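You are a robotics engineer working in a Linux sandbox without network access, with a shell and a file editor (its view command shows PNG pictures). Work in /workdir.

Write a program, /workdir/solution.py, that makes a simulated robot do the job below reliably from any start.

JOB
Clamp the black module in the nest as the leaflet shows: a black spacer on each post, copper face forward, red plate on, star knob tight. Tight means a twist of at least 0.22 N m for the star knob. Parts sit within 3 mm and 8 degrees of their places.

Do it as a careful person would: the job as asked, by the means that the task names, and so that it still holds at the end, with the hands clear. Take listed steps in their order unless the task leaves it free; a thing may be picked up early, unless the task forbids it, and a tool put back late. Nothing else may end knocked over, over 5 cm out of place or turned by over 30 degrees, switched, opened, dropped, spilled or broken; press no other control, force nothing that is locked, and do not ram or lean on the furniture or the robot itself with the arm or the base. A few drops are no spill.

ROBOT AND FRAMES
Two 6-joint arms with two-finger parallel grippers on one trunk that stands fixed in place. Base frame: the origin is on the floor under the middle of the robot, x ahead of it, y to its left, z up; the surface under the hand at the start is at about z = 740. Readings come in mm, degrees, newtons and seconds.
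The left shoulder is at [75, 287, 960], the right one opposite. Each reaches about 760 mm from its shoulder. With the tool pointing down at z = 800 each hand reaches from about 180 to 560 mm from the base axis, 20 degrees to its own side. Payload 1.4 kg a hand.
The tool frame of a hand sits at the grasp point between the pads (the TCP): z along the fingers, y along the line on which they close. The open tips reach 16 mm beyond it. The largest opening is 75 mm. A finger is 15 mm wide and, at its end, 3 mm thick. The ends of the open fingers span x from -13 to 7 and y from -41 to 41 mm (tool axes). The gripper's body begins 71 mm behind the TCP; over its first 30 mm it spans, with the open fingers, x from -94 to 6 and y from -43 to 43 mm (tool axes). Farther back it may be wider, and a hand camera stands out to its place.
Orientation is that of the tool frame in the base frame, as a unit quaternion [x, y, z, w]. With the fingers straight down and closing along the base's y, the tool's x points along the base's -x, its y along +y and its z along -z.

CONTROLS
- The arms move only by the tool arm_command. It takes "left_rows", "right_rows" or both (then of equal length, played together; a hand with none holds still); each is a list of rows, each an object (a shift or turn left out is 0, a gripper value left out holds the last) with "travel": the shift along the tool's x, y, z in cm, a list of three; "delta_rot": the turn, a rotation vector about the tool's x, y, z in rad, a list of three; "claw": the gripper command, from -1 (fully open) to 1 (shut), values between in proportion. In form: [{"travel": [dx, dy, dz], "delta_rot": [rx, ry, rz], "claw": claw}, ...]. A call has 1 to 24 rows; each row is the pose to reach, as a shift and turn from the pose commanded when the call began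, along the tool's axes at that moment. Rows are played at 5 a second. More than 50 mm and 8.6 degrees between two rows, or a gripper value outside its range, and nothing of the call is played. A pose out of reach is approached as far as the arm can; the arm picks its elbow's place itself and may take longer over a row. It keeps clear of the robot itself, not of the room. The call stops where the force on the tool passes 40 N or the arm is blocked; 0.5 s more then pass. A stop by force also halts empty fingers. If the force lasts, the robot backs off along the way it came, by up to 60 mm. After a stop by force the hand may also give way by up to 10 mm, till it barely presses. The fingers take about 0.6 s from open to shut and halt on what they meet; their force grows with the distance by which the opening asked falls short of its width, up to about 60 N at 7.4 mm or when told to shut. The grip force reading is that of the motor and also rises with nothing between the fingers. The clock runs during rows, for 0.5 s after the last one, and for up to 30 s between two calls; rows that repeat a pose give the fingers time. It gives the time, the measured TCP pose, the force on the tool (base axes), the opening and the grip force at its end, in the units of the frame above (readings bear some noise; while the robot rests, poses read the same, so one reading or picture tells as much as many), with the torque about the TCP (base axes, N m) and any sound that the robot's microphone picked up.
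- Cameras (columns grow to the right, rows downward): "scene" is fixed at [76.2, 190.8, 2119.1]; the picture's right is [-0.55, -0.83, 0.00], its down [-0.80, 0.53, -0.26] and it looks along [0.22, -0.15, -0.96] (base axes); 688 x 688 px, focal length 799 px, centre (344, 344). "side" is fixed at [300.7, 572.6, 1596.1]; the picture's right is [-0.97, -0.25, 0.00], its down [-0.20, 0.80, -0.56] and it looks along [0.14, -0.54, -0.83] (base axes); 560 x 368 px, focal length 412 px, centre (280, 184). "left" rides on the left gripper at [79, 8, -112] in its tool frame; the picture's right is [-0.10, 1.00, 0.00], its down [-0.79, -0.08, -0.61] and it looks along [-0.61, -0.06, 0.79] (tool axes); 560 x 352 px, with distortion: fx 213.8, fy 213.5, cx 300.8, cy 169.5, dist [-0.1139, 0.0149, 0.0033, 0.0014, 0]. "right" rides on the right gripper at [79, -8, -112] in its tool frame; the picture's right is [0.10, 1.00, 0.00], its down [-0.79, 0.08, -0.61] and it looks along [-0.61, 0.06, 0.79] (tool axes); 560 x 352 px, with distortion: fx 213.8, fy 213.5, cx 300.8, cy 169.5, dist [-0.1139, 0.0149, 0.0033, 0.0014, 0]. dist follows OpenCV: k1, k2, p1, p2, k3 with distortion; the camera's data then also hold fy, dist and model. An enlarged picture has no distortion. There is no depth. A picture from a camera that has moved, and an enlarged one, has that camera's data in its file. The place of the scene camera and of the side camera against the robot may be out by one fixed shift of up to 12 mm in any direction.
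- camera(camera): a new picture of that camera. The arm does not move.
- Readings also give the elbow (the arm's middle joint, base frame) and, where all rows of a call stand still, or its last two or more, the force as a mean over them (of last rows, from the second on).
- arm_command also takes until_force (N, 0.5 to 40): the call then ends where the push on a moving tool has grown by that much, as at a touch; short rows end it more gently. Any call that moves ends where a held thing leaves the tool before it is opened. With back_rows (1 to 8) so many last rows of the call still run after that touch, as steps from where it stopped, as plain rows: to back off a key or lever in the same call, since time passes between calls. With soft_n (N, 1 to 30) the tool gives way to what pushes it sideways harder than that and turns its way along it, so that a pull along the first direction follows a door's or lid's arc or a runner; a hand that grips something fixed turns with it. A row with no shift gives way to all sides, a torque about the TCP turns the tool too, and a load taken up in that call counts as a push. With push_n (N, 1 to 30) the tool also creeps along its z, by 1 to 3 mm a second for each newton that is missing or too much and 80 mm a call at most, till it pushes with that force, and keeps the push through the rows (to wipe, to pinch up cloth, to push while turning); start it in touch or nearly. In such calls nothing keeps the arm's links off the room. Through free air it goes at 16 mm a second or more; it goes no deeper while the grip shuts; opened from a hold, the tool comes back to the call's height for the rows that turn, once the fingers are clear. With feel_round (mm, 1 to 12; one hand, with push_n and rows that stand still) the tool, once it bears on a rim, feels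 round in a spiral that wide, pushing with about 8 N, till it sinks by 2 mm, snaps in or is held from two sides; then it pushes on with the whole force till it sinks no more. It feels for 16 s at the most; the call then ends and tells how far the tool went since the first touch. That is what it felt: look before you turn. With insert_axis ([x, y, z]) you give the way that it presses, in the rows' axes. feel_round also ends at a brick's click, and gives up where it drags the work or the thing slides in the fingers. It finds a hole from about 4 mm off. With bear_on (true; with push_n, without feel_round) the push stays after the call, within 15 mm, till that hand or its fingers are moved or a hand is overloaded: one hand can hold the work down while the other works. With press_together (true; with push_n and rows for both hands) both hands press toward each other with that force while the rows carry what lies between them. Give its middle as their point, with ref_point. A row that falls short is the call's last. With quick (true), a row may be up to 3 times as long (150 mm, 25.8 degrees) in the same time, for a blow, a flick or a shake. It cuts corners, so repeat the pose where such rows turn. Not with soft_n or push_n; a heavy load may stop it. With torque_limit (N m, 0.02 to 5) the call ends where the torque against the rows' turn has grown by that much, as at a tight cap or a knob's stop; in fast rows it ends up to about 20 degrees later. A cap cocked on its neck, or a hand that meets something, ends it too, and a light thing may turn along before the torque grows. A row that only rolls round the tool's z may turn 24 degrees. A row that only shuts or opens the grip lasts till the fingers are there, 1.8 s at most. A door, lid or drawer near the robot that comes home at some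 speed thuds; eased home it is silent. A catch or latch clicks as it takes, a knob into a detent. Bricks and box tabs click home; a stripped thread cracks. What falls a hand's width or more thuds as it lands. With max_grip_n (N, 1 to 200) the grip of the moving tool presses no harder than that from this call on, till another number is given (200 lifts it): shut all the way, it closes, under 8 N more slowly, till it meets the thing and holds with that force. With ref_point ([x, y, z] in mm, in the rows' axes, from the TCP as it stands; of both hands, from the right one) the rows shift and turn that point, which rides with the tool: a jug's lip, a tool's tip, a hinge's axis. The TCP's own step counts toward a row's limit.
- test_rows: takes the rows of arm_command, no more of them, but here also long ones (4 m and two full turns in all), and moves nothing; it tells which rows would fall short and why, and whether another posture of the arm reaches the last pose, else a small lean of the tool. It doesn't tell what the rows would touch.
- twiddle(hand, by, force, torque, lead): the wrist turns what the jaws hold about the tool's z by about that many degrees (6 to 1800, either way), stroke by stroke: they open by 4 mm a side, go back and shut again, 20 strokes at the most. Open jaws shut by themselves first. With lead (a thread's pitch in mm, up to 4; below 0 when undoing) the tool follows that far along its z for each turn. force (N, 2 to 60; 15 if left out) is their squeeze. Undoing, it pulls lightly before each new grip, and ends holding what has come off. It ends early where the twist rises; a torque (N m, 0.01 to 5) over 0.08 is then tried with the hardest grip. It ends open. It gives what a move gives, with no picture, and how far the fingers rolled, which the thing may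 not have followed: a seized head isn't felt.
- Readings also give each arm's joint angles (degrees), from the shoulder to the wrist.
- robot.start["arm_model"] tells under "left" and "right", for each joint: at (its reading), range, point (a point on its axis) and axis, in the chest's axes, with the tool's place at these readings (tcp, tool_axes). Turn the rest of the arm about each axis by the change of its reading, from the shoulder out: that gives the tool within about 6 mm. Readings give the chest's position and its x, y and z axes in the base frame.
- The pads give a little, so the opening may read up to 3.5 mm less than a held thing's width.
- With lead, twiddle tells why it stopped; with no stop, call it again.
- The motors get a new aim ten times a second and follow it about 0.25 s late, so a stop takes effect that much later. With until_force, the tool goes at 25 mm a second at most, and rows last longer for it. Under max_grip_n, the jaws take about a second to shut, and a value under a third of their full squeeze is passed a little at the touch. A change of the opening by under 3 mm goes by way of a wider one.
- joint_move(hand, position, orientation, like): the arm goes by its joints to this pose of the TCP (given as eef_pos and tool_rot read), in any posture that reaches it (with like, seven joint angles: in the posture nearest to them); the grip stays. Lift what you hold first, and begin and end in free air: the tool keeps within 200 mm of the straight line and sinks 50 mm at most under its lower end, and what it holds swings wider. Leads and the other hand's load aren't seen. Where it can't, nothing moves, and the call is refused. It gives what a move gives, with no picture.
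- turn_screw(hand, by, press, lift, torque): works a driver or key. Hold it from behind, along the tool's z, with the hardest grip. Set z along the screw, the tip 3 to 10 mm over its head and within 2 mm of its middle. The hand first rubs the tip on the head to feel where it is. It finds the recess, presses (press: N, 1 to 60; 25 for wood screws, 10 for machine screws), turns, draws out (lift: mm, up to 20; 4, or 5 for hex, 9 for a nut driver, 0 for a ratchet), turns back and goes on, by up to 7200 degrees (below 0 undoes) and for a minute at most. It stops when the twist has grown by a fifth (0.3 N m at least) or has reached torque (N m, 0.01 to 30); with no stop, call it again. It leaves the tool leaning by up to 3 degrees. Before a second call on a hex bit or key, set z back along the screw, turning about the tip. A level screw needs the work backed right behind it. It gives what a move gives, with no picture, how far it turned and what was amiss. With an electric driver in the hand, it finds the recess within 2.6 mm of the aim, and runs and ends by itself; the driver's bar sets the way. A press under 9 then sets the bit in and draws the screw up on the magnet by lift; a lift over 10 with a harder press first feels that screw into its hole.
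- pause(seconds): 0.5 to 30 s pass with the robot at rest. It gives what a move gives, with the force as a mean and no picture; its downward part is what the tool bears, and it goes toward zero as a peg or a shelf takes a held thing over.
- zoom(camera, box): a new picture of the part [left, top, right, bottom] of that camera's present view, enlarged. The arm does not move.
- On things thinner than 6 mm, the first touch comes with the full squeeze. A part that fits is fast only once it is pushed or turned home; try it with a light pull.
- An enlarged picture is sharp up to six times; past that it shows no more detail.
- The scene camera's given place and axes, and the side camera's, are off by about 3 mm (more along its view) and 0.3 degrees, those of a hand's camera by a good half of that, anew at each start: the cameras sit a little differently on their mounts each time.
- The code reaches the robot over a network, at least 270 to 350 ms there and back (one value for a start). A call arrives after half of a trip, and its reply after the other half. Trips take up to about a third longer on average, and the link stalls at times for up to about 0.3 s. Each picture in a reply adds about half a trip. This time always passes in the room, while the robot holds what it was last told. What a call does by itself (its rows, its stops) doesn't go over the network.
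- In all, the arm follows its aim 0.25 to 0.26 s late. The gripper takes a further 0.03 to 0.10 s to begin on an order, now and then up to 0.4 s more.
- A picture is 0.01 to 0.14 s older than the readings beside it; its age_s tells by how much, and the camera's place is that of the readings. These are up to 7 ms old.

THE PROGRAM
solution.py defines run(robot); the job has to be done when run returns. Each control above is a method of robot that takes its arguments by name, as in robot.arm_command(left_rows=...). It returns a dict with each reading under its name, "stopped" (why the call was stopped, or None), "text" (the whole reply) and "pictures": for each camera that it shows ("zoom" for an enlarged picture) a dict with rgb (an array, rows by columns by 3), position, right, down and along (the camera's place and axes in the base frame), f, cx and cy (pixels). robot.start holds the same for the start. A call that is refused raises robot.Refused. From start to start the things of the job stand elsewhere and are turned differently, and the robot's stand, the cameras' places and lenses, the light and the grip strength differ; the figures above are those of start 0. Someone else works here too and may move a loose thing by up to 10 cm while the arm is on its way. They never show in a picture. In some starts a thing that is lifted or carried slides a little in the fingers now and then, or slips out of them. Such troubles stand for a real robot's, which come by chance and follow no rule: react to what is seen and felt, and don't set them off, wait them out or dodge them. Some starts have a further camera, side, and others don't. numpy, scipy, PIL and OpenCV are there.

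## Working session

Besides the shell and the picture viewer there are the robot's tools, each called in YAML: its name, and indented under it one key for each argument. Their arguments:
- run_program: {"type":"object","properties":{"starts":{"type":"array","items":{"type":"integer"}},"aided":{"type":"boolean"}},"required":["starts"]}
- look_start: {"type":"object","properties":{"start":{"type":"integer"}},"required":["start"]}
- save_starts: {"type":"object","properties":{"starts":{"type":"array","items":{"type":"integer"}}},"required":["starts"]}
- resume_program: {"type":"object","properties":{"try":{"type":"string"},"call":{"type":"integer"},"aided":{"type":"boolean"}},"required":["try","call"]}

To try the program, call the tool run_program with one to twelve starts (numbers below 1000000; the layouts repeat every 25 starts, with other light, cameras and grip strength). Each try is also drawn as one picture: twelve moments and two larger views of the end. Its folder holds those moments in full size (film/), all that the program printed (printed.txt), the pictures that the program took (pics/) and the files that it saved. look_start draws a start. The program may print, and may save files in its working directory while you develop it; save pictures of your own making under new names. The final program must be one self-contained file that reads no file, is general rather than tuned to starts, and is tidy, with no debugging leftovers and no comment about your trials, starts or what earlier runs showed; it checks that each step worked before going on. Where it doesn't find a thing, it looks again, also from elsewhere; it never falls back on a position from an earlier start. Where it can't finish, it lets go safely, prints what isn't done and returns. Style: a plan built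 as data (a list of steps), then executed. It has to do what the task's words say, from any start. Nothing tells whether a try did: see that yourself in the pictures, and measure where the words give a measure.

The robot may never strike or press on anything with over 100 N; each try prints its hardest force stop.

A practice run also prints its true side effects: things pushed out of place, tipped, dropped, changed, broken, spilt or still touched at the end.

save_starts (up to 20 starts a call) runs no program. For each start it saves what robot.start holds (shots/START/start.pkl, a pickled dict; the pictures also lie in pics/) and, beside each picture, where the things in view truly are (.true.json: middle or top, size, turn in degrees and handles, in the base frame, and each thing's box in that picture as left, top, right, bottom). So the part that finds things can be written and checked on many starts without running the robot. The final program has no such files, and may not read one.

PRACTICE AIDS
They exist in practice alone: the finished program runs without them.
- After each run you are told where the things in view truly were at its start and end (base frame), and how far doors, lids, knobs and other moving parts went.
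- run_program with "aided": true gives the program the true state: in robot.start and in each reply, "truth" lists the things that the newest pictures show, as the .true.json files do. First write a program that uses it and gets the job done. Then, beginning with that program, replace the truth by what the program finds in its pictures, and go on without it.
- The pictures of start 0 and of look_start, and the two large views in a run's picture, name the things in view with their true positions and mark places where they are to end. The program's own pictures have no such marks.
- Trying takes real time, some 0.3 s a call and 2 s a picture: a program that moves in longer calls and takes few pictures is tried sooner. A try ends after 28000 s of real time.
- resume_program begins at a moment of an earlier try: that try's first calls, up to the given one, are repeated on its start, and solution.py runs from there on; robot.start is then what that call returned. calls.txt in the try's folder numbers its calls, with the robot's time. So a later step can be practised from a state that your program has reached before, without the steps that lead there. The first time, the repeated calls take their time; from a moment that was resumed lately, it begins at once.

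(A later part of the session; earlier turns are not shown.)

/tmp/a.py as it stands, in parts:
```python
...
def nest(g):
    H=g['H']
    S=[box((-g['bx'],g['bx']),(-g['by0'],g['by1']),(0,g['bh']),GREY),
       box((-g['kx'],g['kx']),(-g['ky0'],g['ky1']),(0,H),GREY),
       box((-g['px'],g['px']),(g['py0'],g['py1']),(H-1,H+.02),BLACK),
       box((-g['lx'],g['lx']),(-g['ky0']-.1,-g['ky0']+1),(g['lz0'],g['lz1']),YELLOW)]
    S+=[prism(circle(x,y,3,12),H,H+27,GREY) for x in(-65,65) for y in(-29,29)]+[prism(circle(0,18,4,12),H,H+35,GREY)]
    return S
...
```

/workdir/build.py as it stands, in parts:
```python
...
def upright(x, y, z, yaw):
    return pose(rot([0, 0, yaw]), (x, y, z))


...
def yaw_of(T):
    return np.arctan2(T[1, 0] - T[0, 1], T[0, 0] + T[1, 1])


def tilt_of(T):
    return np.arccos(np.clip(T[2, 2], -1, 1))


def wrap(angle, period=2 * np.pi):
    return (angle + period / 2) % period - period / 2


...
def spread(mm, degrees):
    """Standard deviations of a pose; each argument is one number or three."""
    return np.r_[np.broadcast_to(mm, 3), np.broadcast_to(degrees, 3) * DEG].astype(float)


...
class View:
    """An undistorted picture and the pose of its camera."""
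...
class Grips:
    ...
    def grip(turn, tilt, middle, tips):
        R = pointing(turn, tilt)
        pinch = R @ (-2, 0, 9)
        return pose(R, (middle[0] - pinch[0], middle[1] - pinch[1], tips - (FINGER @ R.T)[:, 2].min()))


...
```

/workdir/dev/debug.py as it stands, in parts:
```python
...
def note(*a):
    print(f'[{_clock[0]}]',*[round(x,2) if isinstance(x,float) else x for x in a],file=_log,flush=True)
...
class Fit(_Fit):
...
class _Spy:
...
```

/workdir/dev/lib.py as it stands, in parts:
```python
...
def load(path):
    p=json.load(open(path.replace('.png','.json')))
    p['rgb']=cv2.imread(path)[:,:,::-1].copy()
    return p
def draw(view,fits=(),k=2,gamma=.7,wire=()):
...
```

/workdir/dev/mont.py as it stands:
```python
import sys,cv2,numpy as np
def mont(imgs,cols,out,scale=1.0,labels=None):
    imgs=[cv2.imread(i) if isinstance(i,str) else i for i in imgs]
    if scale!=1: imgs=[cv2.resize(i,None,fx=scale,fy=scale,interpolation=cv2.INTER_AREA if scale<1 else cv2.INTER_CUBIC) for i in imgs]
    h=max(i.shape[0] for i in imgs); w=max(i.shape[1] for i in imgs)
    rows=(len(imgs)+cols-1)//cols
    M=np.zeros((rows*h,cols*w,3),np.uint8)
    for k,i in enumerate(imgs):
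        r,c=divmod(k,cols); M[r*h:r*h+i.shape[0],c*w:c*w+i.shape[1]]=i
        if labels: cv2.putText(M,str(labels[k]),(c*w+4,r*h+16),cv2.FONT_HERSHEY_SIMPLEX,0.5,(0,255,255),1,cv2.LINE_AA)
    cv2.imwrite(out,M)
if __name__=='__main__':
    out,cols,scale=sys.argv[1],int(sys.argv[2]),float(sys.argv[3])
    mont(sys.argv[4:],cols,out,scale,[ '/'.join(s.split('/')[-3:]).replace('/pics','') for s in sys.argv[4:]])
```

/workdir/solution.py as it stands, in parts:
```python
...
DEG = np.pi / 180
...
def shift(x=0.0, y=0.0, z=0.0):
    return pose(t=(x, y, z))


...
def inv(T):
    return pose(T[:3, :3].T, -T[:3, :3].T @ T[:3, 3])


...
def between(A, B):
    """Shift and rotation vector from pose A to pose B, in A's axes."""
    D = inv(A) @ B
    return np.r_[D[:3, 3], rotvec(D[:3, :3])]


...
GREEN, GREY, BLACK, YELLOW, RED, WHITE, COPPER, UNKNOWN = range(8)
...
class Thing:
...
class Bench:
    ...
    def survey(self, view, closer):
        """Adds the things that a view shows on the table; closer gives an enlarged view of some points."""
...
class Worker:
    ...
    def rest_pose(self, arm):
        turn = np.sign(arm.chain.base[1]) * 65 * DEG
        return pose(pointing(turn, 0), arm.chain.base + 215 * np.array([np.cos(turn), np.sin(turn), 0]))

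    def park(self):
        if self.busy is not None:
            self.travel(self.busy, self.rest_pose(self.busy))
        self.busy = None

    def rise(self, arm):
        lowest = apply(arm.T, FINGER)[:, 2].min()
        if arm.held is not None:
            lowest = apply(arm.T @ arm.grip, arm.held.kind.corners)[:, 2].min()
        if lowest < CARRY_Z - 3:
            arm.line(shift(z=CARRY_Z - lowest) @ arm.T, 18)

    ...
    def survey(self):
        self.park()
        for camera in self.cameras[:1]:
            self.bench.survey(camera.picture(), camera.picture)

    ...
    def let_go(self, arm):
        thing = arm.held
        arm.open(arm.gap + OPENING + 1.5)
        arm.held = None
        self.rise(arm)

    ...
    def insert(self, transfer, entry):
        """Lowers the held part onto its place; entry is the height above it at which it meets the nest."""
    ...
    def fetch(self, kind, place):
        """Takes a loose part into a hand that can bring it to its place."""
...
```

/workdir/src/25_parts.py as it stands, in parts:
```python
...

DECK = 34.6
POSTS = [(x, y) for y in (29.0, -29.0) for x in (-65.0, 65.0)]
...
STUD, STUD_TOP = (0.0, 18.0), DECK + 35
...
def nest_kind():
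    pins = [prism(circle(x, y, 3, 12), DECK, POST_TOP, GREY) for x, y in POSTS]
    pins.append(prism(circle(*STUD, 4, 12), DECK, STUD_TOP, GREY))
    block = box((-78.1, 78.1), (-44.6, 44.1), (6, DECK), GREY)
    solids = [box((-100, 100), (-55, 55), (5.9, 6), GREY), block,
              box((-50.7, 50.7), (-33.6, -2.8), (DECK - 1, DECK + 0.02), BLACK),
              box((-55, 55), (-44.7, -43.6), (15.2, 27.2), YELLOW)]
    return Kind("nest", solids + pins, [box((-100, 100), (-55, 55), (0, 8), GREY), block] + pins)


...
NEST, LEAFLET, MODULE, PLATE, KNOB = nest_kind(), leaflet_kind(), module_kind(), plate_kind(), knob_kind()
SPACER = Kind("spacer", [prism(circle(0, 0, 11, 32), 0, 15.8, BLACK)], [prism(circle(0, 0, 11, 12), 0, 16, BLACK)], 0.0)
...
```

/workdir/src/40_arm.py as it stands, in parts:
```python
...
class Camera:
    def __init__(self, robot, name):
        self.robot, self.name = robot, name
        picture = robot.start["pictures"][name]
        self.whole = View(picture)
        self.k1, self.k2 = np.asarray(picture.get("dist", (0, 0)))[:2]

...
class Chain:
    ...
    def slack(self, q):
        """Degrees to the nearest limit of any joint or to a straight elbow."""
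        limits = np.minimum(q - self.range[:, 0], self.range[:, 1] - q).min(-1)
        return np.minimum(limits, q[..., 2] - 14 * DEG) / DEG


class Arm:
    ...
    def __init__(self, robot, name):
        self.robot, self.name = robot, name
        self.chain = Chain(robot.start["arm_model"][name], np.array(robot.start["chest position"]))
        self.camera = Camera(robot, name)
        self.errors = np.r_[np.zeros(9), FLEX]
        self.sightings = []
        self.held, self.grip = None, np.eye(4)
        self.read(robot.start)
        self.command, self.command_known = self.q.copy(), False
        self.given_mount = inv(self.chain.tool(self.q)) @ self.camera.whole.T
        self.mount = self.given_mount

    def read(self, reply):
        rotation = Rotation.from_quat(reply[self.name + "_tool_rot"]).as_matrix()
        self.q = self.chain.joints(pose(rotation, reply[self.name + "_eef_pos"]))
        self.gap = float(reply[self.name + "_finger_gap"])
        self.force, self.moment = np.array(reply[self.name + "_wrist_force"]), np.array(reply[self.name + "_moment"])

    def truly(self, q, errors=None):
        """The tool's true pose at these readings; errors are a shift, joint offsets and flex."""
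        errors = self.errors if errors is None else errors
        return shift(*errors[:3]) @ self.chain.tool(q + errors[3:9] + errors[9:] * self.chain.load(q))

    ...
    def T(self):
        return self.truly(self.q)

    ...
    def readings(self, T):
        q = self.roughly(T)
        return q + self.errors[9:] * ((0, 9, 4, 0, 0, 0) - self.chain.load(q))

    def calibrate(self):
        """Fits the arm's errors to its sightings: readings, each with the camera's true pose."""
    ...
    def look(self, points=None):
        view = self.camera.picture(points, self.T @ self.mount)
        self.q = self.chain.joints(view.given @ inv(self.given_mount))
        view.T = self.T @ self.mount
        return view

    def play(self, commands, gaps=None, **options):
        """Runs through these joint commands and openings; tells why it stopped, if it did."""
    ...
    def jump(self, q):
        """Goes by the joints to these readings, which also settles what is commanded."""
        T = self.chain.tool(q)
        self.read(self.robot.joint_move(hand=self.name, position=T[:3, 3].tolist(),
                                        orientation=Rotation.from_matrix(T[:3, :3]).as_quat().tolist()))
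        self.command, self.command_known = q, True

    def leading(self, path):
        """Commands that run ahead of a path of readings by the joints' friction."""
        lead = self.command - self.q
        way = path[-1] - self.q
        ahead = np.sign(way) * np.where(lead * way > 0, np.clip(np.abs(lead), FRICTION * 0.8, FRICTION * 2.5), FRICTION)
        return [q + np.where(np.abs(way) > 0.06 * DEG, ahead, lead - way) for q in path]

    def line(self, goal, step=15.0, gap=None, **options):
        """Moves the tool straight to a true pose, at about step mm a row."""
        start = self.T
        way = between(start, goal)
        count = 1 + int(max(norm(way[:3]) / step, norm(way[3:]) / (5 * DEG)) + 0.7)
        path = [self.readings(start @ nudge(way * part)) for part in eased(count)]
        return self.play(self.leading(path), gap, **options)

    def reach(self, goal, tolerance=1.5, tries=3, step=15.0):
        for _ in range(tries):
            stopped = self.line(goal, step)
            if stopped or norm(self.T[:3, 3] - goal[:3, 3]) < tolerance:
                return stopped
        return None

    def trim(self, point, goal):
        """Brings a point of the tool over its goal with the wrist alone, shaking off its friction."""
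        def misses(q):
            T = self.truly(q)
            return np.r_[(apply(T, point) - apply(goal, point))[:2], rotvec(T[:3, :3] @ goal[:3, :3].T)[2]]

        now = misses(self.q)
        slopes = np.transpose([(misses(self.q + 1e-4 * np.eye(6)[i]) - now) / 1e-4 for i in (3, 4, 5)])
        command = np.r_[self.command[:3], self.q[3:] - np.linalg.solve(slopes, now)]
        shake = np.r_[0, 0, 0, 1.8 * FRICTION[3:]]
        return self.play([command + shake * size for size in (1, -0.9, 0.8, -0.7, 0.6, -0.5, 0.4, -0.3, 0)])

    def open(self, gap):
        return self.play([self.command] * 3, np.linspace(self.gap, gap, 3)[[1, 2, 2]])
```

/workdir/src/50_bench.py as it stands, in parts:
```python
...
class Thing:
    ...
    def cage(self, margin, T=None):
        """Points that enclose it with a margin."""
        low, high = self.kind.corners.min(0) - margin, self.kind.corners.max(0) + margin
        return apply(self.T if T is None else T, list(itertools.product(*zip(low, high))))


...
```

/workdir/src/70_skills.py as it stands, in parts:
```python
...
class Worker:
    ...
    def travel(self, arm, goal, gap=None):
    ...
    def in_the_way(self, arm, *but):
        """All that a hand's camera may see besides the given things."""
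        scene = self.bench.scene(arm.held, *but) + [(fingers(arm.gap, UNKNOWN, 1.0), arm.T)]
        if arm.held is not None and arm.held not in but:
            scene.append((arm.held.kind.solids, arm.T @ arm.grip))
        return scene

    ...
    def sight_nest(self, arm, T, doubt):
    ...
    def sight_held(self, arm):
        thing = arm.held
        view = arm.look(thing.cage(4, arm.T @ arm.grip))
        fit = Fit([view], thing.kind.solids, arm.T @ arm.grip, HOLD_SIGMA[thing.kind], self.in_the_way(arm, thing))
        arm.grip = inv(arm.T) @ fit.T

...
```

run_program:
  starts: [3]

```text
start 3: the program ran to its end; ended at 406 s after 239 calls; force stops 0; side effects: none; picture: runs/010_start3/film.png
truly, at the start (base frame, mm): sample module middle [339.0, -299.0, 761.0], turned -109.0 degrees; clamp plate middle [486.0, -367.0, 750.0], turned 69.0 degrees; nest spacer middle [317.0, -129.0, 748.0], turned -82.0 degrees; nest spacer middle [417.0, 126.0, 748.0], turned 121.0 degrees; nest spacer middle [489.0, 247.0, 748.0], turned 35.0 degrees; nest spacer middle [338.0, 124.0, 748.0], turned 149.0 degrees; star knob middle [344.0, -209.0, 757.0], turned -21.0 degrees; nest leaflet middle [636.0, -32.0, 873.0], turned -90.0 degrees
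truly, at the end (base frame, mm): sample module middle [435.0, -73.0, 771.0], turned -90.0 degrees; clamp plate middle [453.0, -73.0, 802.0], turned -90.0 degrees; nest spacer middle [482.0, -138.0, 784.0], turned -77.0 degrees; nest spacer middle [424.0, -138.0, 784.0], turned 99.0 degrees; nest spacer middle [424.0, -8.0, 784.0], turned -5.0 degrees; nest spacer middle [482.0, -8.0, 784.0], turned 131.0 degrees; star knob middle [344.0, -209.0, 757.0], turned -21.0 degrees; electronic load middle [383.0, 670.0, 799.0], turned -90.0 degrees; long sleeve middle [398.0, -775.0, 773.0], turned -90.0 degrees
```

```bash
cd /workdir/runs/010_start3; grep -v calibrate log.txt | cut -c1-110 | awk '!/fit/ || NR<32 || NR>95'
```

```text
[25] cal [ 5.7 -1.8 -0.7] [ 0.4 -1.1  0.1  0.8 -0.9  1. ] [0.  0.6 1.9 2.7 4.3 0. ] [1.1 0.7 1.9 0.1 0.2 0.1]
[40] cal [-6.3  1.4 -3.5] [ 0.6 -1.1 -1.1 -2.2  1.5  0.1] [-0.   0.3  1.9  3.6  6.3  0. ] [0.3 0.8 0.3 0.1 0.1
[40] transfer spacer right True 20 17.39
[42]  fit 13 sight 1.0 45 [ 0.1  0.9 -1.6  0.  -0.  -0. ] [0.26 0.94 1.43]
[44]  fit 14 sight 0.93 111 [ 1.3 -0.4  1.8  0.1  0.1 -0. ] [0.08 0.27 0.24]
[49]  fit 15 sight 0.88 121 [ 0.6  0.1  1.4 -0.   0.  -0. ] [0.09 0.31 0.21]
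[51]  fit 16 sight_held 0.89 66 [ 0.   0.2  0.  -0.2  0.1 -0. ] [0.09 0.24 0.16]
[54]  fit 17 sight_nest 0.97 367 [ 1.   1.3  1.   0.1  0.2 -0.2] [0.15 0.13 0.16]
[55]  fit 18 sight_held 1.0 70 [ 0.   0.2 -0.1 -0.2  0.   0. ] [0.09 0.23 0.16]
[57]  fit 19 sight_nest 0.96 389 [0.2 0.2 0.1 0.1 0.1 0. ] [0.15 0.12 0.14]
[57] above [-0.2 -0.5 30.7]
[59]  fit 20 sight_nest 0.97 397 [ 0.1  0.2 -0.   0.1  0.   0. ] [0.14 0.12 0.14]
[59] above [ 2.6 -2.7 27.9]
[61]  fit 21 sight_nest 0.96 403 [-0.3 -0.2 -0.1 -0.  -0.   0. ] [0.15 0.12 0.14]
[61] above [ 1.7 -1.4 27.9]
[62] trimmed [ 1.2 -0.3 27.9]
[63]  fit 22 sight_held 1.0 74 [ 0.   0.1 -0.1  0.   0.  -0. ] [0.09 0.22 0.16]
[64] entered [-0.9 -0.  24.5] [0.9 0.2 2.3]
[65]  fit 23 sight_held 1.0 71 [ 0.   0.1 -0.   0.1  0.   0. ] [0.08 0.22 0.16]
[66] seated [-0.3  1.1 -0.1] [1.6 0.9 3.2]
[67]  fit 24 sight_nest 0.97 358 [-0.3  0.1  0.3  0.1 -0.1  0.1] [0.14 0.14 0.14]
[68]  fit 25 sight_held 1.0 63 [-0.  -0.  -0.   0.1 -0.  -0. ] [0.08 0.21 0.16]
[68] seen [-0.4  0.7 -0.3] [1.6 0.9 3.2]
[70] transfer spacer right True 10 15.89
[72]  fit 26 sight 1.0 45 [-2.1  0.1 -3.7 -0.   0.   0. ] [0.82 0.15 1.52]
[74]  fit 27 sight 0.0 0 [0. 0. 0. 0. 0. 0.] [2. 2. 2.]
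[74] TROUBLE the spacer is not where it was seen
[79] transfer spacer right True 10 15.89
[82]  fit 28 sight 1.0 41 [-1.7 -0.6 -3.5 -0.   0.   0. ] [0.92 0.33 1.77]
[84]  fit 29 sight 0.99 92 [-0.3 -0.4  1.9 -0.1 -0.   0. ] [0.24 0.11 0.31]
[88]  fit 30 sight 0.86 83 [-0.8  0.1  0.8 -0.   0.   0. ] [0.27 0.13 0.28]
[98] above [ 0.4 -2.7 28.5]
[100] above [ 0.6 -1.4 29.2]
[102] above [ 0.2 -0.3 29.5]
[102] trimmed [ 0.2 -0.3 29.5]
[104] entered [ 0.7  0.9 21. ] [0.3 0.4 1.5]
[106] seated [ 0.   1.1 -0.9] [0.8 0.4 3.2]
[108] seen [ 0.3  0.7 -0.5] [0.8 0.4 3.2]
[110] transfer spacer left True 10 15.88
[127] above [-1.2  0.3 30. ]
[129] above [-1.4 -1.2 27.4]
[131] above [-0.8 -0.2 27. ]
[132] trimmed [ 0.1 -0.7 26.9]
[134] entered [ 1.4 -0.1 23.3] [-0.1  0.3  1.4]
[136] seated [ 0.1  0.7 -0.6] [-1.4  0.2  2.3]
[138] seen [ 0.7  0.1 -1. ] [-1.4  0.2  2.3]
[140] transfer spacer left True 27 19.04
[157] above [-0.9 -0.5 27.6]
[159] above [ 0.7 -0.  28.5]
[161] above [ 0.4  0.5 28.9]
[162] trimmed [ 2.   0.6 29.7]
[164] entered [ 1.3  0.3 22.4] [ 2.8 -4.9  2. ]
[166] seated [ 1.9 -0.   1.1] [ 0.5 -1.6  2.4]
[168] seen [0.9 0.3 0.5] [ 0.5 -1.6  2.4]
[170] transfer module right True 10 17.22
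[185]  fit 71 sight_nest 0.97 278 [-1.  -0.3  0.2  0.1  0.2  0.1] [0.38 0.09 0.38]
[186]  fit 72 sight_held 0.83 109 [ 0.  -0.  -0.2 -0.  -0.1 -0. ] [0.53 0.22 0.45]
[190]  fit 73 sight_nest 0.94 183 [ 0.4  0.8  0.7 -0.2  0.2 -0.2] [0.37 0.13 0.41]
[190] above [ 0.1 -1.  26.9]
[192]  fit 74 sight_nest 0.95 181 [ 0.1  0.5  0.1 -0.   0.1 -0. ] [0.21 0.13 0.4 ]
[192] above [ 1.9 -2.3 25.6]
[194]  fit 75 sight_nest 0.94 180 [ 0.3  0.   0.1 -0.1  0.1 -0. ] [0.36 0.13 0.4 ]
[194] above [-0.3  0.7 25.4]
[195] trimmed [-0.   1.1 24.9]
[196]  fit 76 sight_held 0.83 117 [ 0.2 -0.1  0.2 -0.2 -0.1 -0. ] [0.48 0.19 0.42]
[197] entered [ 0.8 -0.6 18.4] [-4.5 -2.2 -0.4]
[198]  fit 77 sight_held 0.91 122 [ 0.1 -0.1  0.1 -0.1 -0.   0. ] [0.47 0.19 0.41]
[199] seated [ 1.2 -0.4  0.8] [1.3 0.6 2.6]
[200]  fit 78 sight_nest 0.94 176 [-0.3 -0.   0.   0.1  0.   0. ] [0.17 0.13 0.34]
[201]  fit 79 sight_held 0.9 116 [-0.  -0.  -0.1 -0.  -0.   0. ] [0.45 0.22 0.39]
[201] seen [ 1.1 -1.2  0.9] [1.3 0.6 2.6]
[203] transfer plate right True 0 14.43
[206]  fit 80 sight 1.0 80 [-0.3 -0.2 -0.5  0.  -0.2 -0.1] [0.34 0.24 0.79]
[208]  fit 81 sight 0.98 127 [-0.2 -0.7 -0.3  0.  -0.1  0.1] [0.1  0.13 0.39]
[212]  fit 82 sight 0.98 123 [ 0.6 -0.3  0.3  0.  -0.1  0.1] [0.1  0.15 0.37]
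[214]  fit 83 sight_held 0.99 142 [-0.  -0.4 -0.1 -0.1 -0.2  0. ] [0.09 0.11 0.31]
[219]  fit 84 sight_nest 0.98 91 [ 1.5  0.8 -0.   0.   0.  -0.1] [0.12 0.34 1.  ]
[220]  fit 85 sight_held 0.97 135 [ 0.3  0.  -0.2  0.  -0.2  0. ] [0.09 0.11 0.28]
[224]  fit 86 sight_nest 0.98 89 [-1.5 -1.   0.1 -0.  -0.   0.1] [0.11 0.34 0.88]
[224] above [ 1.2 -0.8 16.8]
[226]  fit 87 sight_nest 0.95 92 [-0.6  0.8  0.1  0.  -0.   0. ] [0.1  0.3  0.82]
[226] above [-0.7 -0.2 14.6]
[228]  fit 88 sight_nest 0.97 93 [-0.1 -0.6 -0.   0.  -0.   0. ] [0.1  0.32 0.81]
[228] above [-0.6 -0.2 14.3]
[229] trimmed [ 0.1  0.6 14.1]
[230]  fit 89 sight_held 0.98 136 [-0.   0.   0.   0.  -0.1  0. ] [0.09 0.11 0.26]
[231] entered [ 0.3 -0.5  9.3] [ 4.4  2.6 -1.8]
[232]  fit 90 sight_held 0.97 137 [-0.2  0.1 -0.   0.  -0.  -0. ] [0.08 0.11 0.26]
[233] seated [0.2 0.4 0.9] [0.8 0.8 2.4]
[234]  fit 91 sight_nest 0.88 101 [-0.3  0.2 -0.3 -0.   0.   0. ] [0.11 0.27 0.81]
[235]  fit 92 sight_held 0.92 107 [-0.1  0.1 -0.  -0.  -0.1 -0.1] [0.1  0.15 0.37]
[235] seen [ 0.2 -0.2  1.3] [0.8 0.8 2.4]
```

View /workdir/runs/010_start3/film.png

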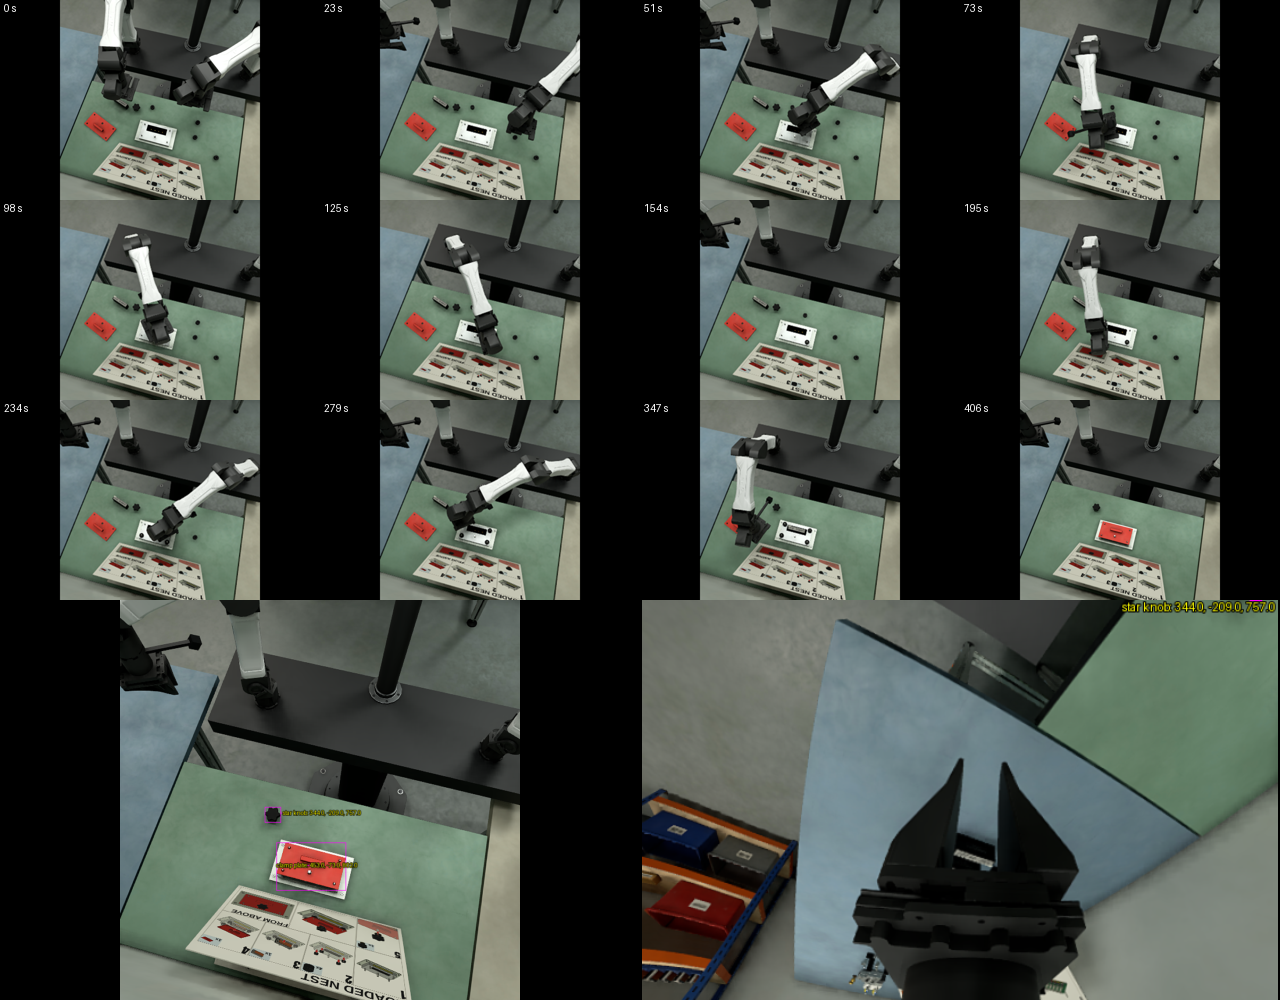

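```bash
cd /workdir; python3 - <<'EOF'
s=open('src/25_parts.py').read()
s=s.replace("DECK = 34.6","DECK = 36.0").replace("(6, DECK), GREY)","(7.4, DECK), GREY)").replace("(5.9, 6), GREY)","(7.3, 7.4), GREY)").replace("(15.2, 27.2)","(16.6, 28.6)")
open('src/25_parts.py','w').write(s)
s=open('src/40_arm.py').read()
s=s.replace("command = np.r_[self.command[:3], self.q[3:]","command = np.r_[self.q[:3], self.q[3:]")
open('src/40_arm.py','w').write(s)
EOF
cat >> dev/debug.py <<'EOF'
import base64,zlib
_KINDS={k.name:k for k in(NEST,LEAFLET,SPACER,MODULE,PLATE,KNOB)}
_ARM=('errors','mount','given_mount','command','command_known','q','gap','sightings','grip')
def save_state(w,extra=None):
    st=w.robot.start
    start={k:v for k,v in st.items() if k not in('pictures','truth','text')}
    start['pictures']={c:{**p,'rgb':np.zeros(p['rgb'].shape,np.uint8)} for c,p in st['pictures'].items()}
    d=dict(start=start,clock=_clock[0],things=[(t.kind.name,t.T,t.fixed) for t in w.bench.things],spots=w.bench.spots,busy=w.busy and w.busy.name,extra=extra,
           arms=[{k:getattr(a,k) for k in _ARM} for a in w.arms],held=[w.bench.things.index(a.held) if a.held in w.bench.things else None for a in w.arms])
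    open(f'state{_clock[0]}.b64','wb').write(base64.b64encode(zlib.compress(pickle.dumps(d)))); note('STATE',extra)
def load_state(robot,text):
    d=pickle.loads(zlib.decompress(base64.b64decode(text))); r=_Spy(robot); r.start=d['start']; w=Worker(r); _clock[0]=d['clock']
    w.bench.things=[Thing(_KINDS[n],T,f) for n,T,f in d['things']]; w.bench.nest=w.bench.things[0]; w.bench.spots=d['spots']
    for a,s,h in zip(w.arms,d['arms'],d['held']):
        a.__dict__.update(s); a.held=None if h is None else w.bench.things[h]
        if a.name==d['busy']: w.busy=a
    return w,d['extra']
EOF
cat > dev/mk.py <<'EOF'
"""usage: mk.py [extra dev files or state.b64...]  -> solution.py = src + extras"""
import glob,sys
s=''.join(open(f).read() for f in sorted(glob.glob('/workdir/src/*.py')))
for f in sys.argv[1:]: s+='\n\n'+(f'STATE={open(f).read()!r}' if f.endswith('.b64') else open(f).read())
compile(s,'solution.py','exec'); open('/workdir/solution.py','w').write(s); print(len(s.splitlines()),'lines')
EOF
cat > dev/p1.py <<'EOF'
def run(robot):
    w=Worker(_Spy(robot))
    for a in w.arms: a.jump(a.readings(w.rest_pose(a)))
    w.survey()
    for a in w.arms:
        w.calibrate(a); note('cal',a.errors[:3],a.errors[3:9]/DEG,a.errors[9:]/DEG*10,np.array([between(a.truly(q),T@inv(a.mount))/[1,1,1,DEG,DEG,DEG] for q,T in a.sightings]).std(0))
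    for kind,place,entry in [(SPACER,shift(x,y,DECK),27) for x,y in POSTS]+[(MODULE,shift(0,-18,10),26),(PLATE,shift(0,0,DECK+16),19),(KNOB,shift(*STUD,DECK+22),13)]:
        save_state(w,kind.name)
        for k in range(3):
            try: t=w.fetch(kind,place); break
            except Trouble as e: note('TROUBLE',e); w.rise(w.busy); w.survey()
        if kind is KNOB: save_state(w,t.goal); return
        w.insert(t,entry); w.let_go(t.arm)
    w.park()
EOF
python3 dev/mk.py dev/debug.py dev/p1.py
```

```text
1199 lines
```

run_program:
  starts: [5,10]

```text
start 5: the program ran to its end; ended at 443 s after 252 calls; force stops 0; side effects: cn knob is still touched; picture: runs/011_start5/film.png
truly, at the start (base frame, mm): sample module middle [583.0, 237.0, 761.0], turned 154.0 degrees; clamp plate middle [520.0, -330.0, 750.0], turned -69.0 degrees; nest spacer middle [441.0, 177.0, 748.0], turned 136.0 degrees; nest spacer middle [384.0, 123.0, 748.0], turned 5.0 degrees; nest spacer middle [484.0, 82.0, 748.0], turned 44.0 degrees; nest spacer middle [402.0, -110.0, 748.0], turned -117.0 degrees; star knob middle [408.0, 1.0, 757.0], turned 89.0 degrees
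truly, at the end (base frame, mm): sample module middle [535.0, -73.0, 771.0], turned -90.0 degrees; clamp plate middle [552.0, -74.0, 802.0], turned -90.0 degrees; nest spacer middle [524.0, -8.0, 784.0], turned 126.0 degrees; nest spacer middle [582.0, -138.0, 784.0], turned -27.0 degrees; nest spacer middle [524.0, -138.0, 784.0], turned 18.0 degrees; nest spacer middle [582.0, -7.0, 784.0], turned -117.0 degrees; star knob middle [407.0, 1.0, 833.0], turned 88.0 degrees; nest leaflet middle [739.0, -58.0, 873.0], turned -86.0 degrees; electronic load middle [483.0, 670.0, 799.0], turned -90.0 degrees

start 10: the program crashed; ended at 383 s after 213 calls; force stops 0; side effects: cn plate is still touched; picture: runs/011_start10/film.png
truly, at the start (base frame, mm): sample module middle [348.0, 168.0, 761.0], turned 85.0 degrees; clamp plate middle [474.0, -275.0, 750.0], turned 148.0 degrees; nest spacer middle [301.0, 63.0, 748.0], turned 14.0 degrees; nest spacer middle [540.0, 318.0, 748.0], turned -157.0 degrees; nest spacer middle [314.0, 344.0, 748.0], turned 97.0 degrees; nest spacer middle [427.0, 211.0, 748.0], turned -97.0 degrees; star knob middle [385.0, 44.0, 757.0], turned 10.0 degrees; long sleeve middle [398.0, -675.0, 773.0], turned -90.0 degrees; long sleeve middle [463.0, -675.0, 773.0], turned -90.0 degrees; nest leaflet middle [635.0, 37.0, 873.0], turned -93.0 degrees
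truly, at the end (base frame, mm): sample module middle [435.0, 28.0, 771.0], turned -90.0 degrees; clamp plate middle [448.0, 27.0, 828.0], turned -90.0 degrees; nest spacer middle [482.0, 92.0, 784.0], turned 46.0 degrees; nest spacer middle [482.0, -37.0, 784.0], turned 154.0 degrees; nest spacer middle [424.0, -38.0, 784.0], turned 30.0 degrees; nest spacer middle [424.0, 93.0, 784.0], turned -110.0 degrees; star knob middle [385.0, 44.0, 757.0], turned 10.0 degrees; nest leaflet middle [635.0, 37.0, 873.0], turned -93.0 degrees; electronic load middle [383.0, 770.0, 799.0], turned -90.0 degrees
Traceback (most recent call last):
  File "solution.py", line 1198, in run
    w.insert(t,entry); w.let_go(t.arm)
    ~~~~~~~~^^^^^^^^^
  File "solution.py", line 1099, in insert
    nest = self.sight_nest(arm, nest, 4)
  File "solution.py", line 1040, in sight_nest
    raise Trouble("the nest is not seen clearly")
<run_path>.Trouble: the nest is not seen clearly
```

```bash
cd /workdir/runs; grep -hE "cal |above|trimmed|entered|seen|TROUBLE|STATE|SOUND|STOP" 011_start5/log.txt | cut -c1-130 | sed 's/  */ /g' | tr '\n' ';' ; echo; tail -5 011_start10/log.txt; cd 011_start10; N=$(ls f*.jpg | tail -1); cd ../011_start5; grep -E "sight_nest|sight_held" log.txt | awk '{print $3}' | tr '\n' ' '; python3 ../../dev/mont.py /tmp/m.png 3 0.8 f019.jpg f022.jpg f025.jpg $(ls f*.jpg | tail -2) ../011_start10/$N
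```

```text
[22] cal [-0.3 5.6 -0.6] [-0.6 -0.6 -0.7 2. -2.2 2.2] [-0. 0.4 1.9 3. 6.1 0. ] [0.3 1.2 1.1 0.1 0.1 0.1];[35] cal [-3.4 7.7 0.6] [-0.6 -1.2 -0.1 0.8 -0.3 5.3] [0. 0.5 2.1 3.1 6.3 0. ] [0.5 0.5 0.4 0.2 0.1 0.1];[35] STATE spacer;[53] above [ 0.4 -0.6 27.6];[55] above [ 0.1 0.4 26.1];[55] trimmed [ 0.1 0.4 26.1];[57] entered [-0.3 0.3 23.3] [-0.5 -0.6 1.2];[61] seen [-0.8 0.9 -0.8] [0.1 0.4 3.5];[63] STATE spacer;[79] above [ 1.3 -0. 27.5];[81] above [-0.1 0.5 26.1];[83] above [ 0.1 0.3 25.7];[83] trimmed [ 0.1 0.3 25.7];[85] entered [-1.1 -0.2 22.4] [-2.5 0.3 0.3];[89] seen [ 0.2 0.7 -0.2] [-0.3 0. 3. ];[91] STATE spacer;[111] above [ 1.3 -1. 28.1];[113] above [ 0.1 -0.6 27. ];[115] above [ 0.1 -0.2 27.5];[115] trimmed [ 0.1 -0.2 27.5];[117] entered [-0.7 1. 24.2] [0. 0.4 1.7];[121] seen [ 0.7 0.2 -0. ] [0.6 0.5 4.1];[123] STATE spacer;[144] above [ 2.3 0.1 28.3];[146] above [ 0.5 0.8 28.7];[148] above [-0.1 0.5 28.6];[149] trimmed [ 0.1 -0.3 28.7];[151] entered [-0.9 0.4 23.1] [0.8 1. 1.8];[155] seen [-0.1 0.7 0.1] [-1.4 -1.2 3.8];[157] STATE module;[197] above [ 1.3 -0.9 25.3];[199] above [ 1.3 -0.5 23. ];[201] above [ 1. -0.2 23. ];[202] trimmed [ 1.2 -1.7 20.1];[204] entered [-0.2 -2.2 20.4] [ 1.2 -0.9 0.3];[208] seen [ 0.7 -0.9 1.3] [ 1.2 -0.7 4.6];[210] STATE plate;[228] above [ 0.8 0.3 19.9];[230] above [ 0.9 -0.4 16.1];[232] above [ 0.7 -0.4 13.6];[233] trimmed [ 0. -0.9 11.5];[235] entered [-1. -1.2 5. ] [ 7. 3.8 -2.7];[239] seen [ 0.8 -0.2 0.1] [-1.6 -1.3 1.6];[241] STATE knob;[252] STATE [[ 0. 1. -0. 563.1];
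[202]  fit 77 sight 1.0 109 [-1.4  0.2 -2.4  0.  -0.2  0.4] [0.22 0.18 0.75]
[204]  fit 78 sight 1.0 144 [-0.1  0.7  0.6  0.1 -0.2 -0.2] [0.1  0.12 0.29]
[207]  fit 79 sight 1.0 136 [-0.1 -0.2 -0.1  0.  -0.1  0. ] [0.1  0.13 0.27]
[209]  fit 80 sight_held 0.99 145 [-0.4  0.   1.4  0.  -0.2 -0.1] [0.09 0.1  0.25]
[213]  fit 81 sight_nest 0.96 26 [-0.  -0.5 -1.5 -0.   0.   0. ] [4.   0.56 0.86]
16 17 18 19 20 21 22 23 24 28 29 30 31 32 33 34 35 36 37 41 42 43 44 45 46 47 48 49 50 54 55 56 57 58 59 60 61 62 63 67 68 72 73 74 75 76 77 78 79 80 81 85 86 87 88 89 90 91 92 93 94 98 
```

View /tmp/m.png

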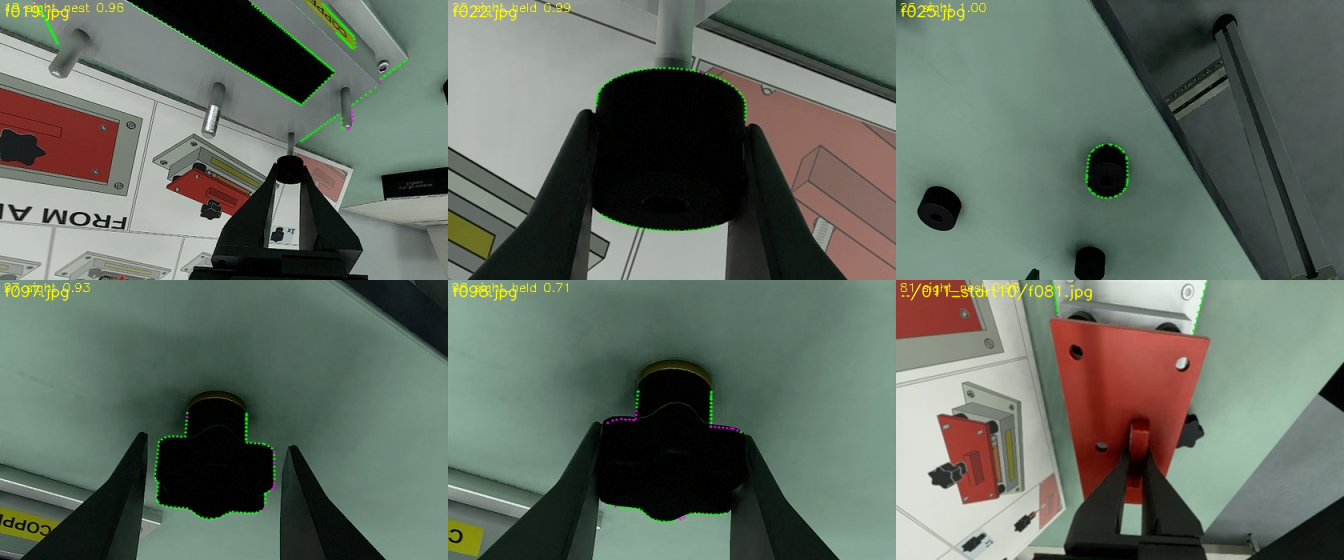

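```bash
cd /workdir; cat > dev/p2.py <<'EOF'
def run(robot):
    w,goal=load_state(robot,STATE); arm=w.busy; nest=w.bench.nest.T; yaw0=yaw_of(inv(nest)@goal)
    def tool(yaw,h): return nest@upright(*STUD,DECK+22+h,yaw0+yaw*DEG)@inv(arm.grip)
    def err():
        T=inv(nest@shift(*STUD,DECK+22))@arm.T@arm.grip
        return np.r_[T[:3,3],wrap(yaw_of(T)-yaw0)/DEG,tilt_of(T)/DEG,arm.gap],arm.force,np.array2string(arm.moment,precision=2)
    note(arm.name,arm.gap,[round(float(arm.chain.slack(arm.readings(tool(y,10))))) for y in range(-90,91,15)])
    w.travel(arm,tool(30,28)); nest=w.sight_nest(arm,nest,4); w.sight_held(arm)
    arm.reach(tool(30,18),1.2,3,step=8); nest=w.sight_nest(arm,nest,1.5); note(*err())
    arm.trim(arm.grip[:3,3],tool(30,18)); note(*err())
    for h in(12,8,4):
        arm.line(tool(30,h),3); note('down',h,*err())
    w.sight_held(arm); note(*err()); save_state(w,(nest,yaw0))
    h=err()[0][2]
    for k in range(8):
        if k==0:
            path=[arm.readings(tool(y,h-2)) for y in np.linspace(30,-30,9)[1:]]; arm.play(arm.leading(path),torque_limit=0.4)
        else:
            path=[arm.readings(tool(y,h)) for y in np.linspace(-30,30,9)[1:]]; arm.play(arm.leading(path)); note('back',*err())
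            arm.play([arm.command]*3,[30,0,0]); note('shut',*err())
            path=[arm.readings(tool(y,h-.5)) for y in np.linspace(30,-30,9)[1:]]; arm.play(arm.leading(path),torque_limit=0.4)
        note('turned',*err()); arm.open(48)
        if k in(0,1,4,7):
            v=arm.look(arm.held.cage(6,arm.T@arm.grip)); K=nest@upright(*STUD,DECK+22+h,yaw0-30*DEG)
            f=Fit([v],KNOB.solids,K,spread((1,1,3),(.5,.5,5)),w.in_the_way(arm,arm.held)); note('knob',between(nest@upright(*STUD,DECK+22,yaw0-30*DEG),f.T)/[1,1,1,DEG,DEG,DEG])
    arm.held=None; w.rise(arm); w.park()
EOF
python3 dev/mk.py dev/debug.py runs/011_start5/state252.b64 dev/p2.py
```

```text
1213 lines
```

resume_program:
  try: "runs/011_start5"
  call: 252

```text
start 5: the program ran to its end; ended at 533 s after 48 calls; force stops 0; side effects: none; picture: runs/012_start5/film.png
truly, at the start (base frame, mm): sample module middle [583.0, 237.0, 761.0], turned 154.0 degrees; clamp plate middle [520.0, -330.0, 750.0], turned -69.0 degrees; nest spacer middle [441.0, 177.0, 748.0], turned 136.0 degrees; nest spacer middle [384.0, 123.0, 748.0], turned 5.0 degrees; nest spacer middle [484.0, 82.0, 748.0], turned 44.0 degrees; nest spacer middle [402.0, -110.0, 748.0], turned -117.0 degrees; star knob middle [408.0, 1.0, 757.0], turned 89.0 degrees
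truly, at the end (base frame, mm): sample module middle [535.0, -73.0, 771.0], turned -90.0 degrees; clamp plate middle [552.0, -73.0, 802.0], turned -90.0 degrees; nest spacer middle [524.0, -8.0, 784.0], turned 126.0 degrees; nest spacer middle [582.0, -138.0, 784.0], turned -28.0 degrees; nest spacer middle [524.0, -138.0, 784.0], turned 19.0 degrees; nest spacer middle [582.0, -8.0, 784.0], turned -116.0 degrees; star knob middle [627.0, -134.0, 761.0], turned -17.0 degrees; electronic load middle [483.0, 670.0, 799.0], turned -90.0 degrees
```

```bash
cd /workdir/runs/012_start5; cat log.txt | sed 's/  */ /g' | cut -c1-120| head -36; python3 ../../dev/mont.py /tmp/m.png 3 0.8 f00[1-6].jpg
```

```text
[252] right 35.4 [-15, -15, 6, 20, 27, 31, 31, 28, 21, 9, -15, -15, -15]
[254] fit 1 sight_nest 0.88 126 [ 1.3 1.3 -0.9 -0.1 0. 0. ] [0.66 0.12 0.81]
[255] fit 2 sight_held 0.82 56 [ 0.2 -0. 0.5 0.2 0.1 0. ] [0.25 0.28 0.2 ]
[259] fit 3 sight_nest 0.86 132 [-0.5 -0.7 0.8 0.1 -0.1 0.2] [0.59 0.12 0.72]
[259] [ 0. 2.7 15.9 29.8 0.4 35.4] [10.7 3. 1.6] [0. 0.09 0. ]
[260] [-0.6 1.6 15.6 30. 0.4 35.4] [-1.8 -0.5 -0.4] [ 0.04 -0.08 0.03]
[261] down 12 [-1.6 1.5 15.7 30.1 0.6 35.4] [7.5 2.5 2.5] [-0.03 0.02 0.01]
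[262] down 8 [-0.9 1.3 14.7 30. 0.6 35.4] [ 0.6 -0.2 4.9] [ 0.01 0.12 -0.01]
[263] down 4 [-1.3 1.3 14.4 30.1 1. 35.4] [4.8 1.2 8.8] [-0.03 0.16 0.06]
[264] fit 4 sight_held 0.96 71 [ 0.1 -0.1 0.1 0.2 0.2 -0. ] [0.24 0.27 0.19]
[264] [-1. 1.9 14. 30. 1.3 35.4] [4.8 1.2 8.8] [-0.03 0.16 0.06]
[264] STATE (array([[ 0. , 1. , -0. , 545.7],
 [ -1. , 0. , 0. , -65.1],
 [ 0. , 0. , 1. , 739.8],
 [ 0. , 0. , 0. , 1. ]]), np.float64(3.905820179809117e-17))
[265] turned [ 1.5 1.2 19.4 -29.9 1. 35.4] [-10.4 -5.7 -1.7] [ 0.05 -0.08 0.08]
[267] fit 5 run 0.2 21 [ 0.5 0.4 1.1 -0. -0. 1. ] [0.5 0.72 0.57]
[267] knob [ 0.5 0.4 15.1 -0. -0. 1. ]
[268] back [-0.1 1.3 14.7 30. 0.2 48.2] [-11.1 -4. -1.6] [-0.04 -0.04 -0.08]
[269] shut [-0. 1.6 15. 30. 0.3 35.2] [-3.3 -0.8 1.1] [ 0.02 -0.02 -0.03]
[270] turned [ 0.2 1.6 22.3 -29.8 1. 35.2] [-11. -6.5 -1.5] [ 0.04 -0.01 0.07]
[272] fit 6 run 0.07 8 [-0.2 -0.1 0.1 0. -0. -0.1] [0.67 0.88 0.55]
[272] knob [-0.2 -0.1 14.1 0. -0. -0.1]
[273] back [-0.2 -1.7 15. 29.8 0. 48.3] [-10.1 -2.5 -0.7] [-0.02 -0.11 -0.05]
[274] shut [ 0. -0.6 14.6 30.1 0.1 0.2] [-6.4 -1.7 -0.6] [ 0. -0.08 0.01]
[275] turned [ -0.3 4.2 26. -30. 1.6 0.2] [-1.4 -0.7 -0.1] [-0.04 -0.02 0.11]
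[277] back [ 0.3 -2.3 11.8 30. 0.2 48. ] [-8.4 -2.8 -0.2] [-0.03 -0.07 -0.07]
[278] shut [-0.3 -0.7 12.2 30. 0.3 0. ] [-7.5 -2.4 -0.4] [ 0.02 -0.06 0. ]
[279] turned [ -0.2 1.4 21.1 -29.9 1.2 0. ] [-5.1 -3.1 -0.9] [ 0.08 -0.03 0.07]
[281] back [-0.2 -1.2 13.4 29.8 0.1 48. ] [-11.6 -4.5 -0.6] [-0.02 -0.02 -0.08]
[282] shut [ 0.1 -0.8 14.6 30.1 0.1 0. ] [-6.5 -3.2 -1.3] [ 0. -0.02 -0.02]
[283] turned [ 0.3 1.9 20.7 -29.8 1.2 0. ] [-4.2 -2.3 -0.7] [ 0.08 -0.03 0.07]
[285] fit 7 run 0.07 7 [ 0. 0. -0.1 0. -0. 0.3] [0.74 0.8 0.64]
[285] knob [ 0. 0. 13.9 0. -0. 0.3]
[286] back [ 0.2 -0.6 13. 29.8 0.2 47.9] [-11.9 -3.7 -1. ] [-0.03 -0.06 -0.04]
[287] shut [-0.4 -0.1 13.1 30.1 0.1 0.2] [1.9 0.8 1.8] [-0.02 0.06 -0.01]
```

View /tmp/m.png

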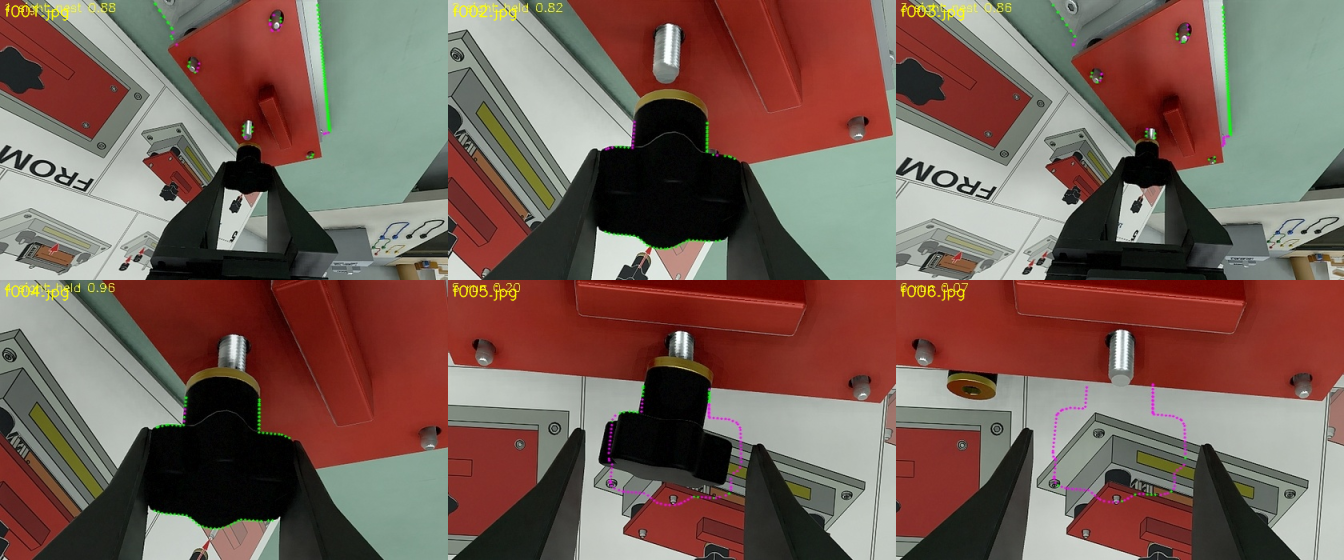

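```bash
cd /workdir; ls runs/012_start5/pics | head -8 | tr '\n' ' '; ls runs/011_start5/pics | tail -4 | tr '\n' ' '; python3 - <<'EOF'
import re,collections
L=[l.split() for l in open('/workdir/runs/011_start5/calls.txt') if l[0].isdigit()]
d=collections.defaultdict(list); last=0
for l in L: d[l[3]].append(float(l[1])-last); last=float(l[1])
print({k:(len(v),round(sum(v))) for k,v in d.items()})
EOF
cat >> dev/lib.py <<'EOF'
def fitrec(run,n):
    T,f,c,guess,Tf,clock=pickle.load(open(f'/workdir/runs/{run}/f{n:03d}.pkl','rb'))
    for p in sorted(glob.glob(f'/workdir/runs/{run}/pics/*_zoom.json')):
        j=json.load(open(p))
        if abs(j['f']-f)<1e-6 and abs(j['cx']-c[0])<1e-6 and abs(j['cy']-c[1])<1e-6:
            best=p
            if int(os.path.basename(p)[:3])==clock: break
    return View(load(best.replace('.json','.png')),T),guess,Tf
EOF
cat > /tmp/g.py <<'EOF'
import sys; sys.path.insert(0,'/workdir/dev')
from lib import *
ims=[]
for run,n,box_ in(('012_start5',2,(130,0,430,330)),('012_start5',6,(150,0,560,200)),('011_start5',97,(150,100,400,330))):
    v,g,T=fitrec(run,n); im=draw(v,[],k=3,gamma=.45,wire=[(KNOB.solids,T)] if n==97 else []); x0,y0,x1,y1=np.array(box_)*3; ims.append(cv2.resize(im[y0:y1,x0:x1],None,fx=.62,fy=.62,interpolation=cv2.INTER_AREA))
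W=sum(i.shape[1] for i in ims); H=max(i.shape[0] for i in ims); o=np.zeros((H,W,3),np.uint8); x=0
for i in ims: o[:i.shape[0],x:x+i.shape[1]]=i; x+=i.shape[1]
cv2.imwrite('/tmp/m.png',o)
EOF
python3 /tmp/g.py
```

```text
294_zoom.json 294_zoom.png 295_zoom.json 295_zoom.png 299_zoom.json 299_zoom.png 304_zoom.json 304_zoom.png 287_zoom.json 287_zoom.png 289_zoom.json 289_zoom.png {'joint_move': (2, 4), 'zoom': (105, 56), 'arm_command': (145, 383)}
```

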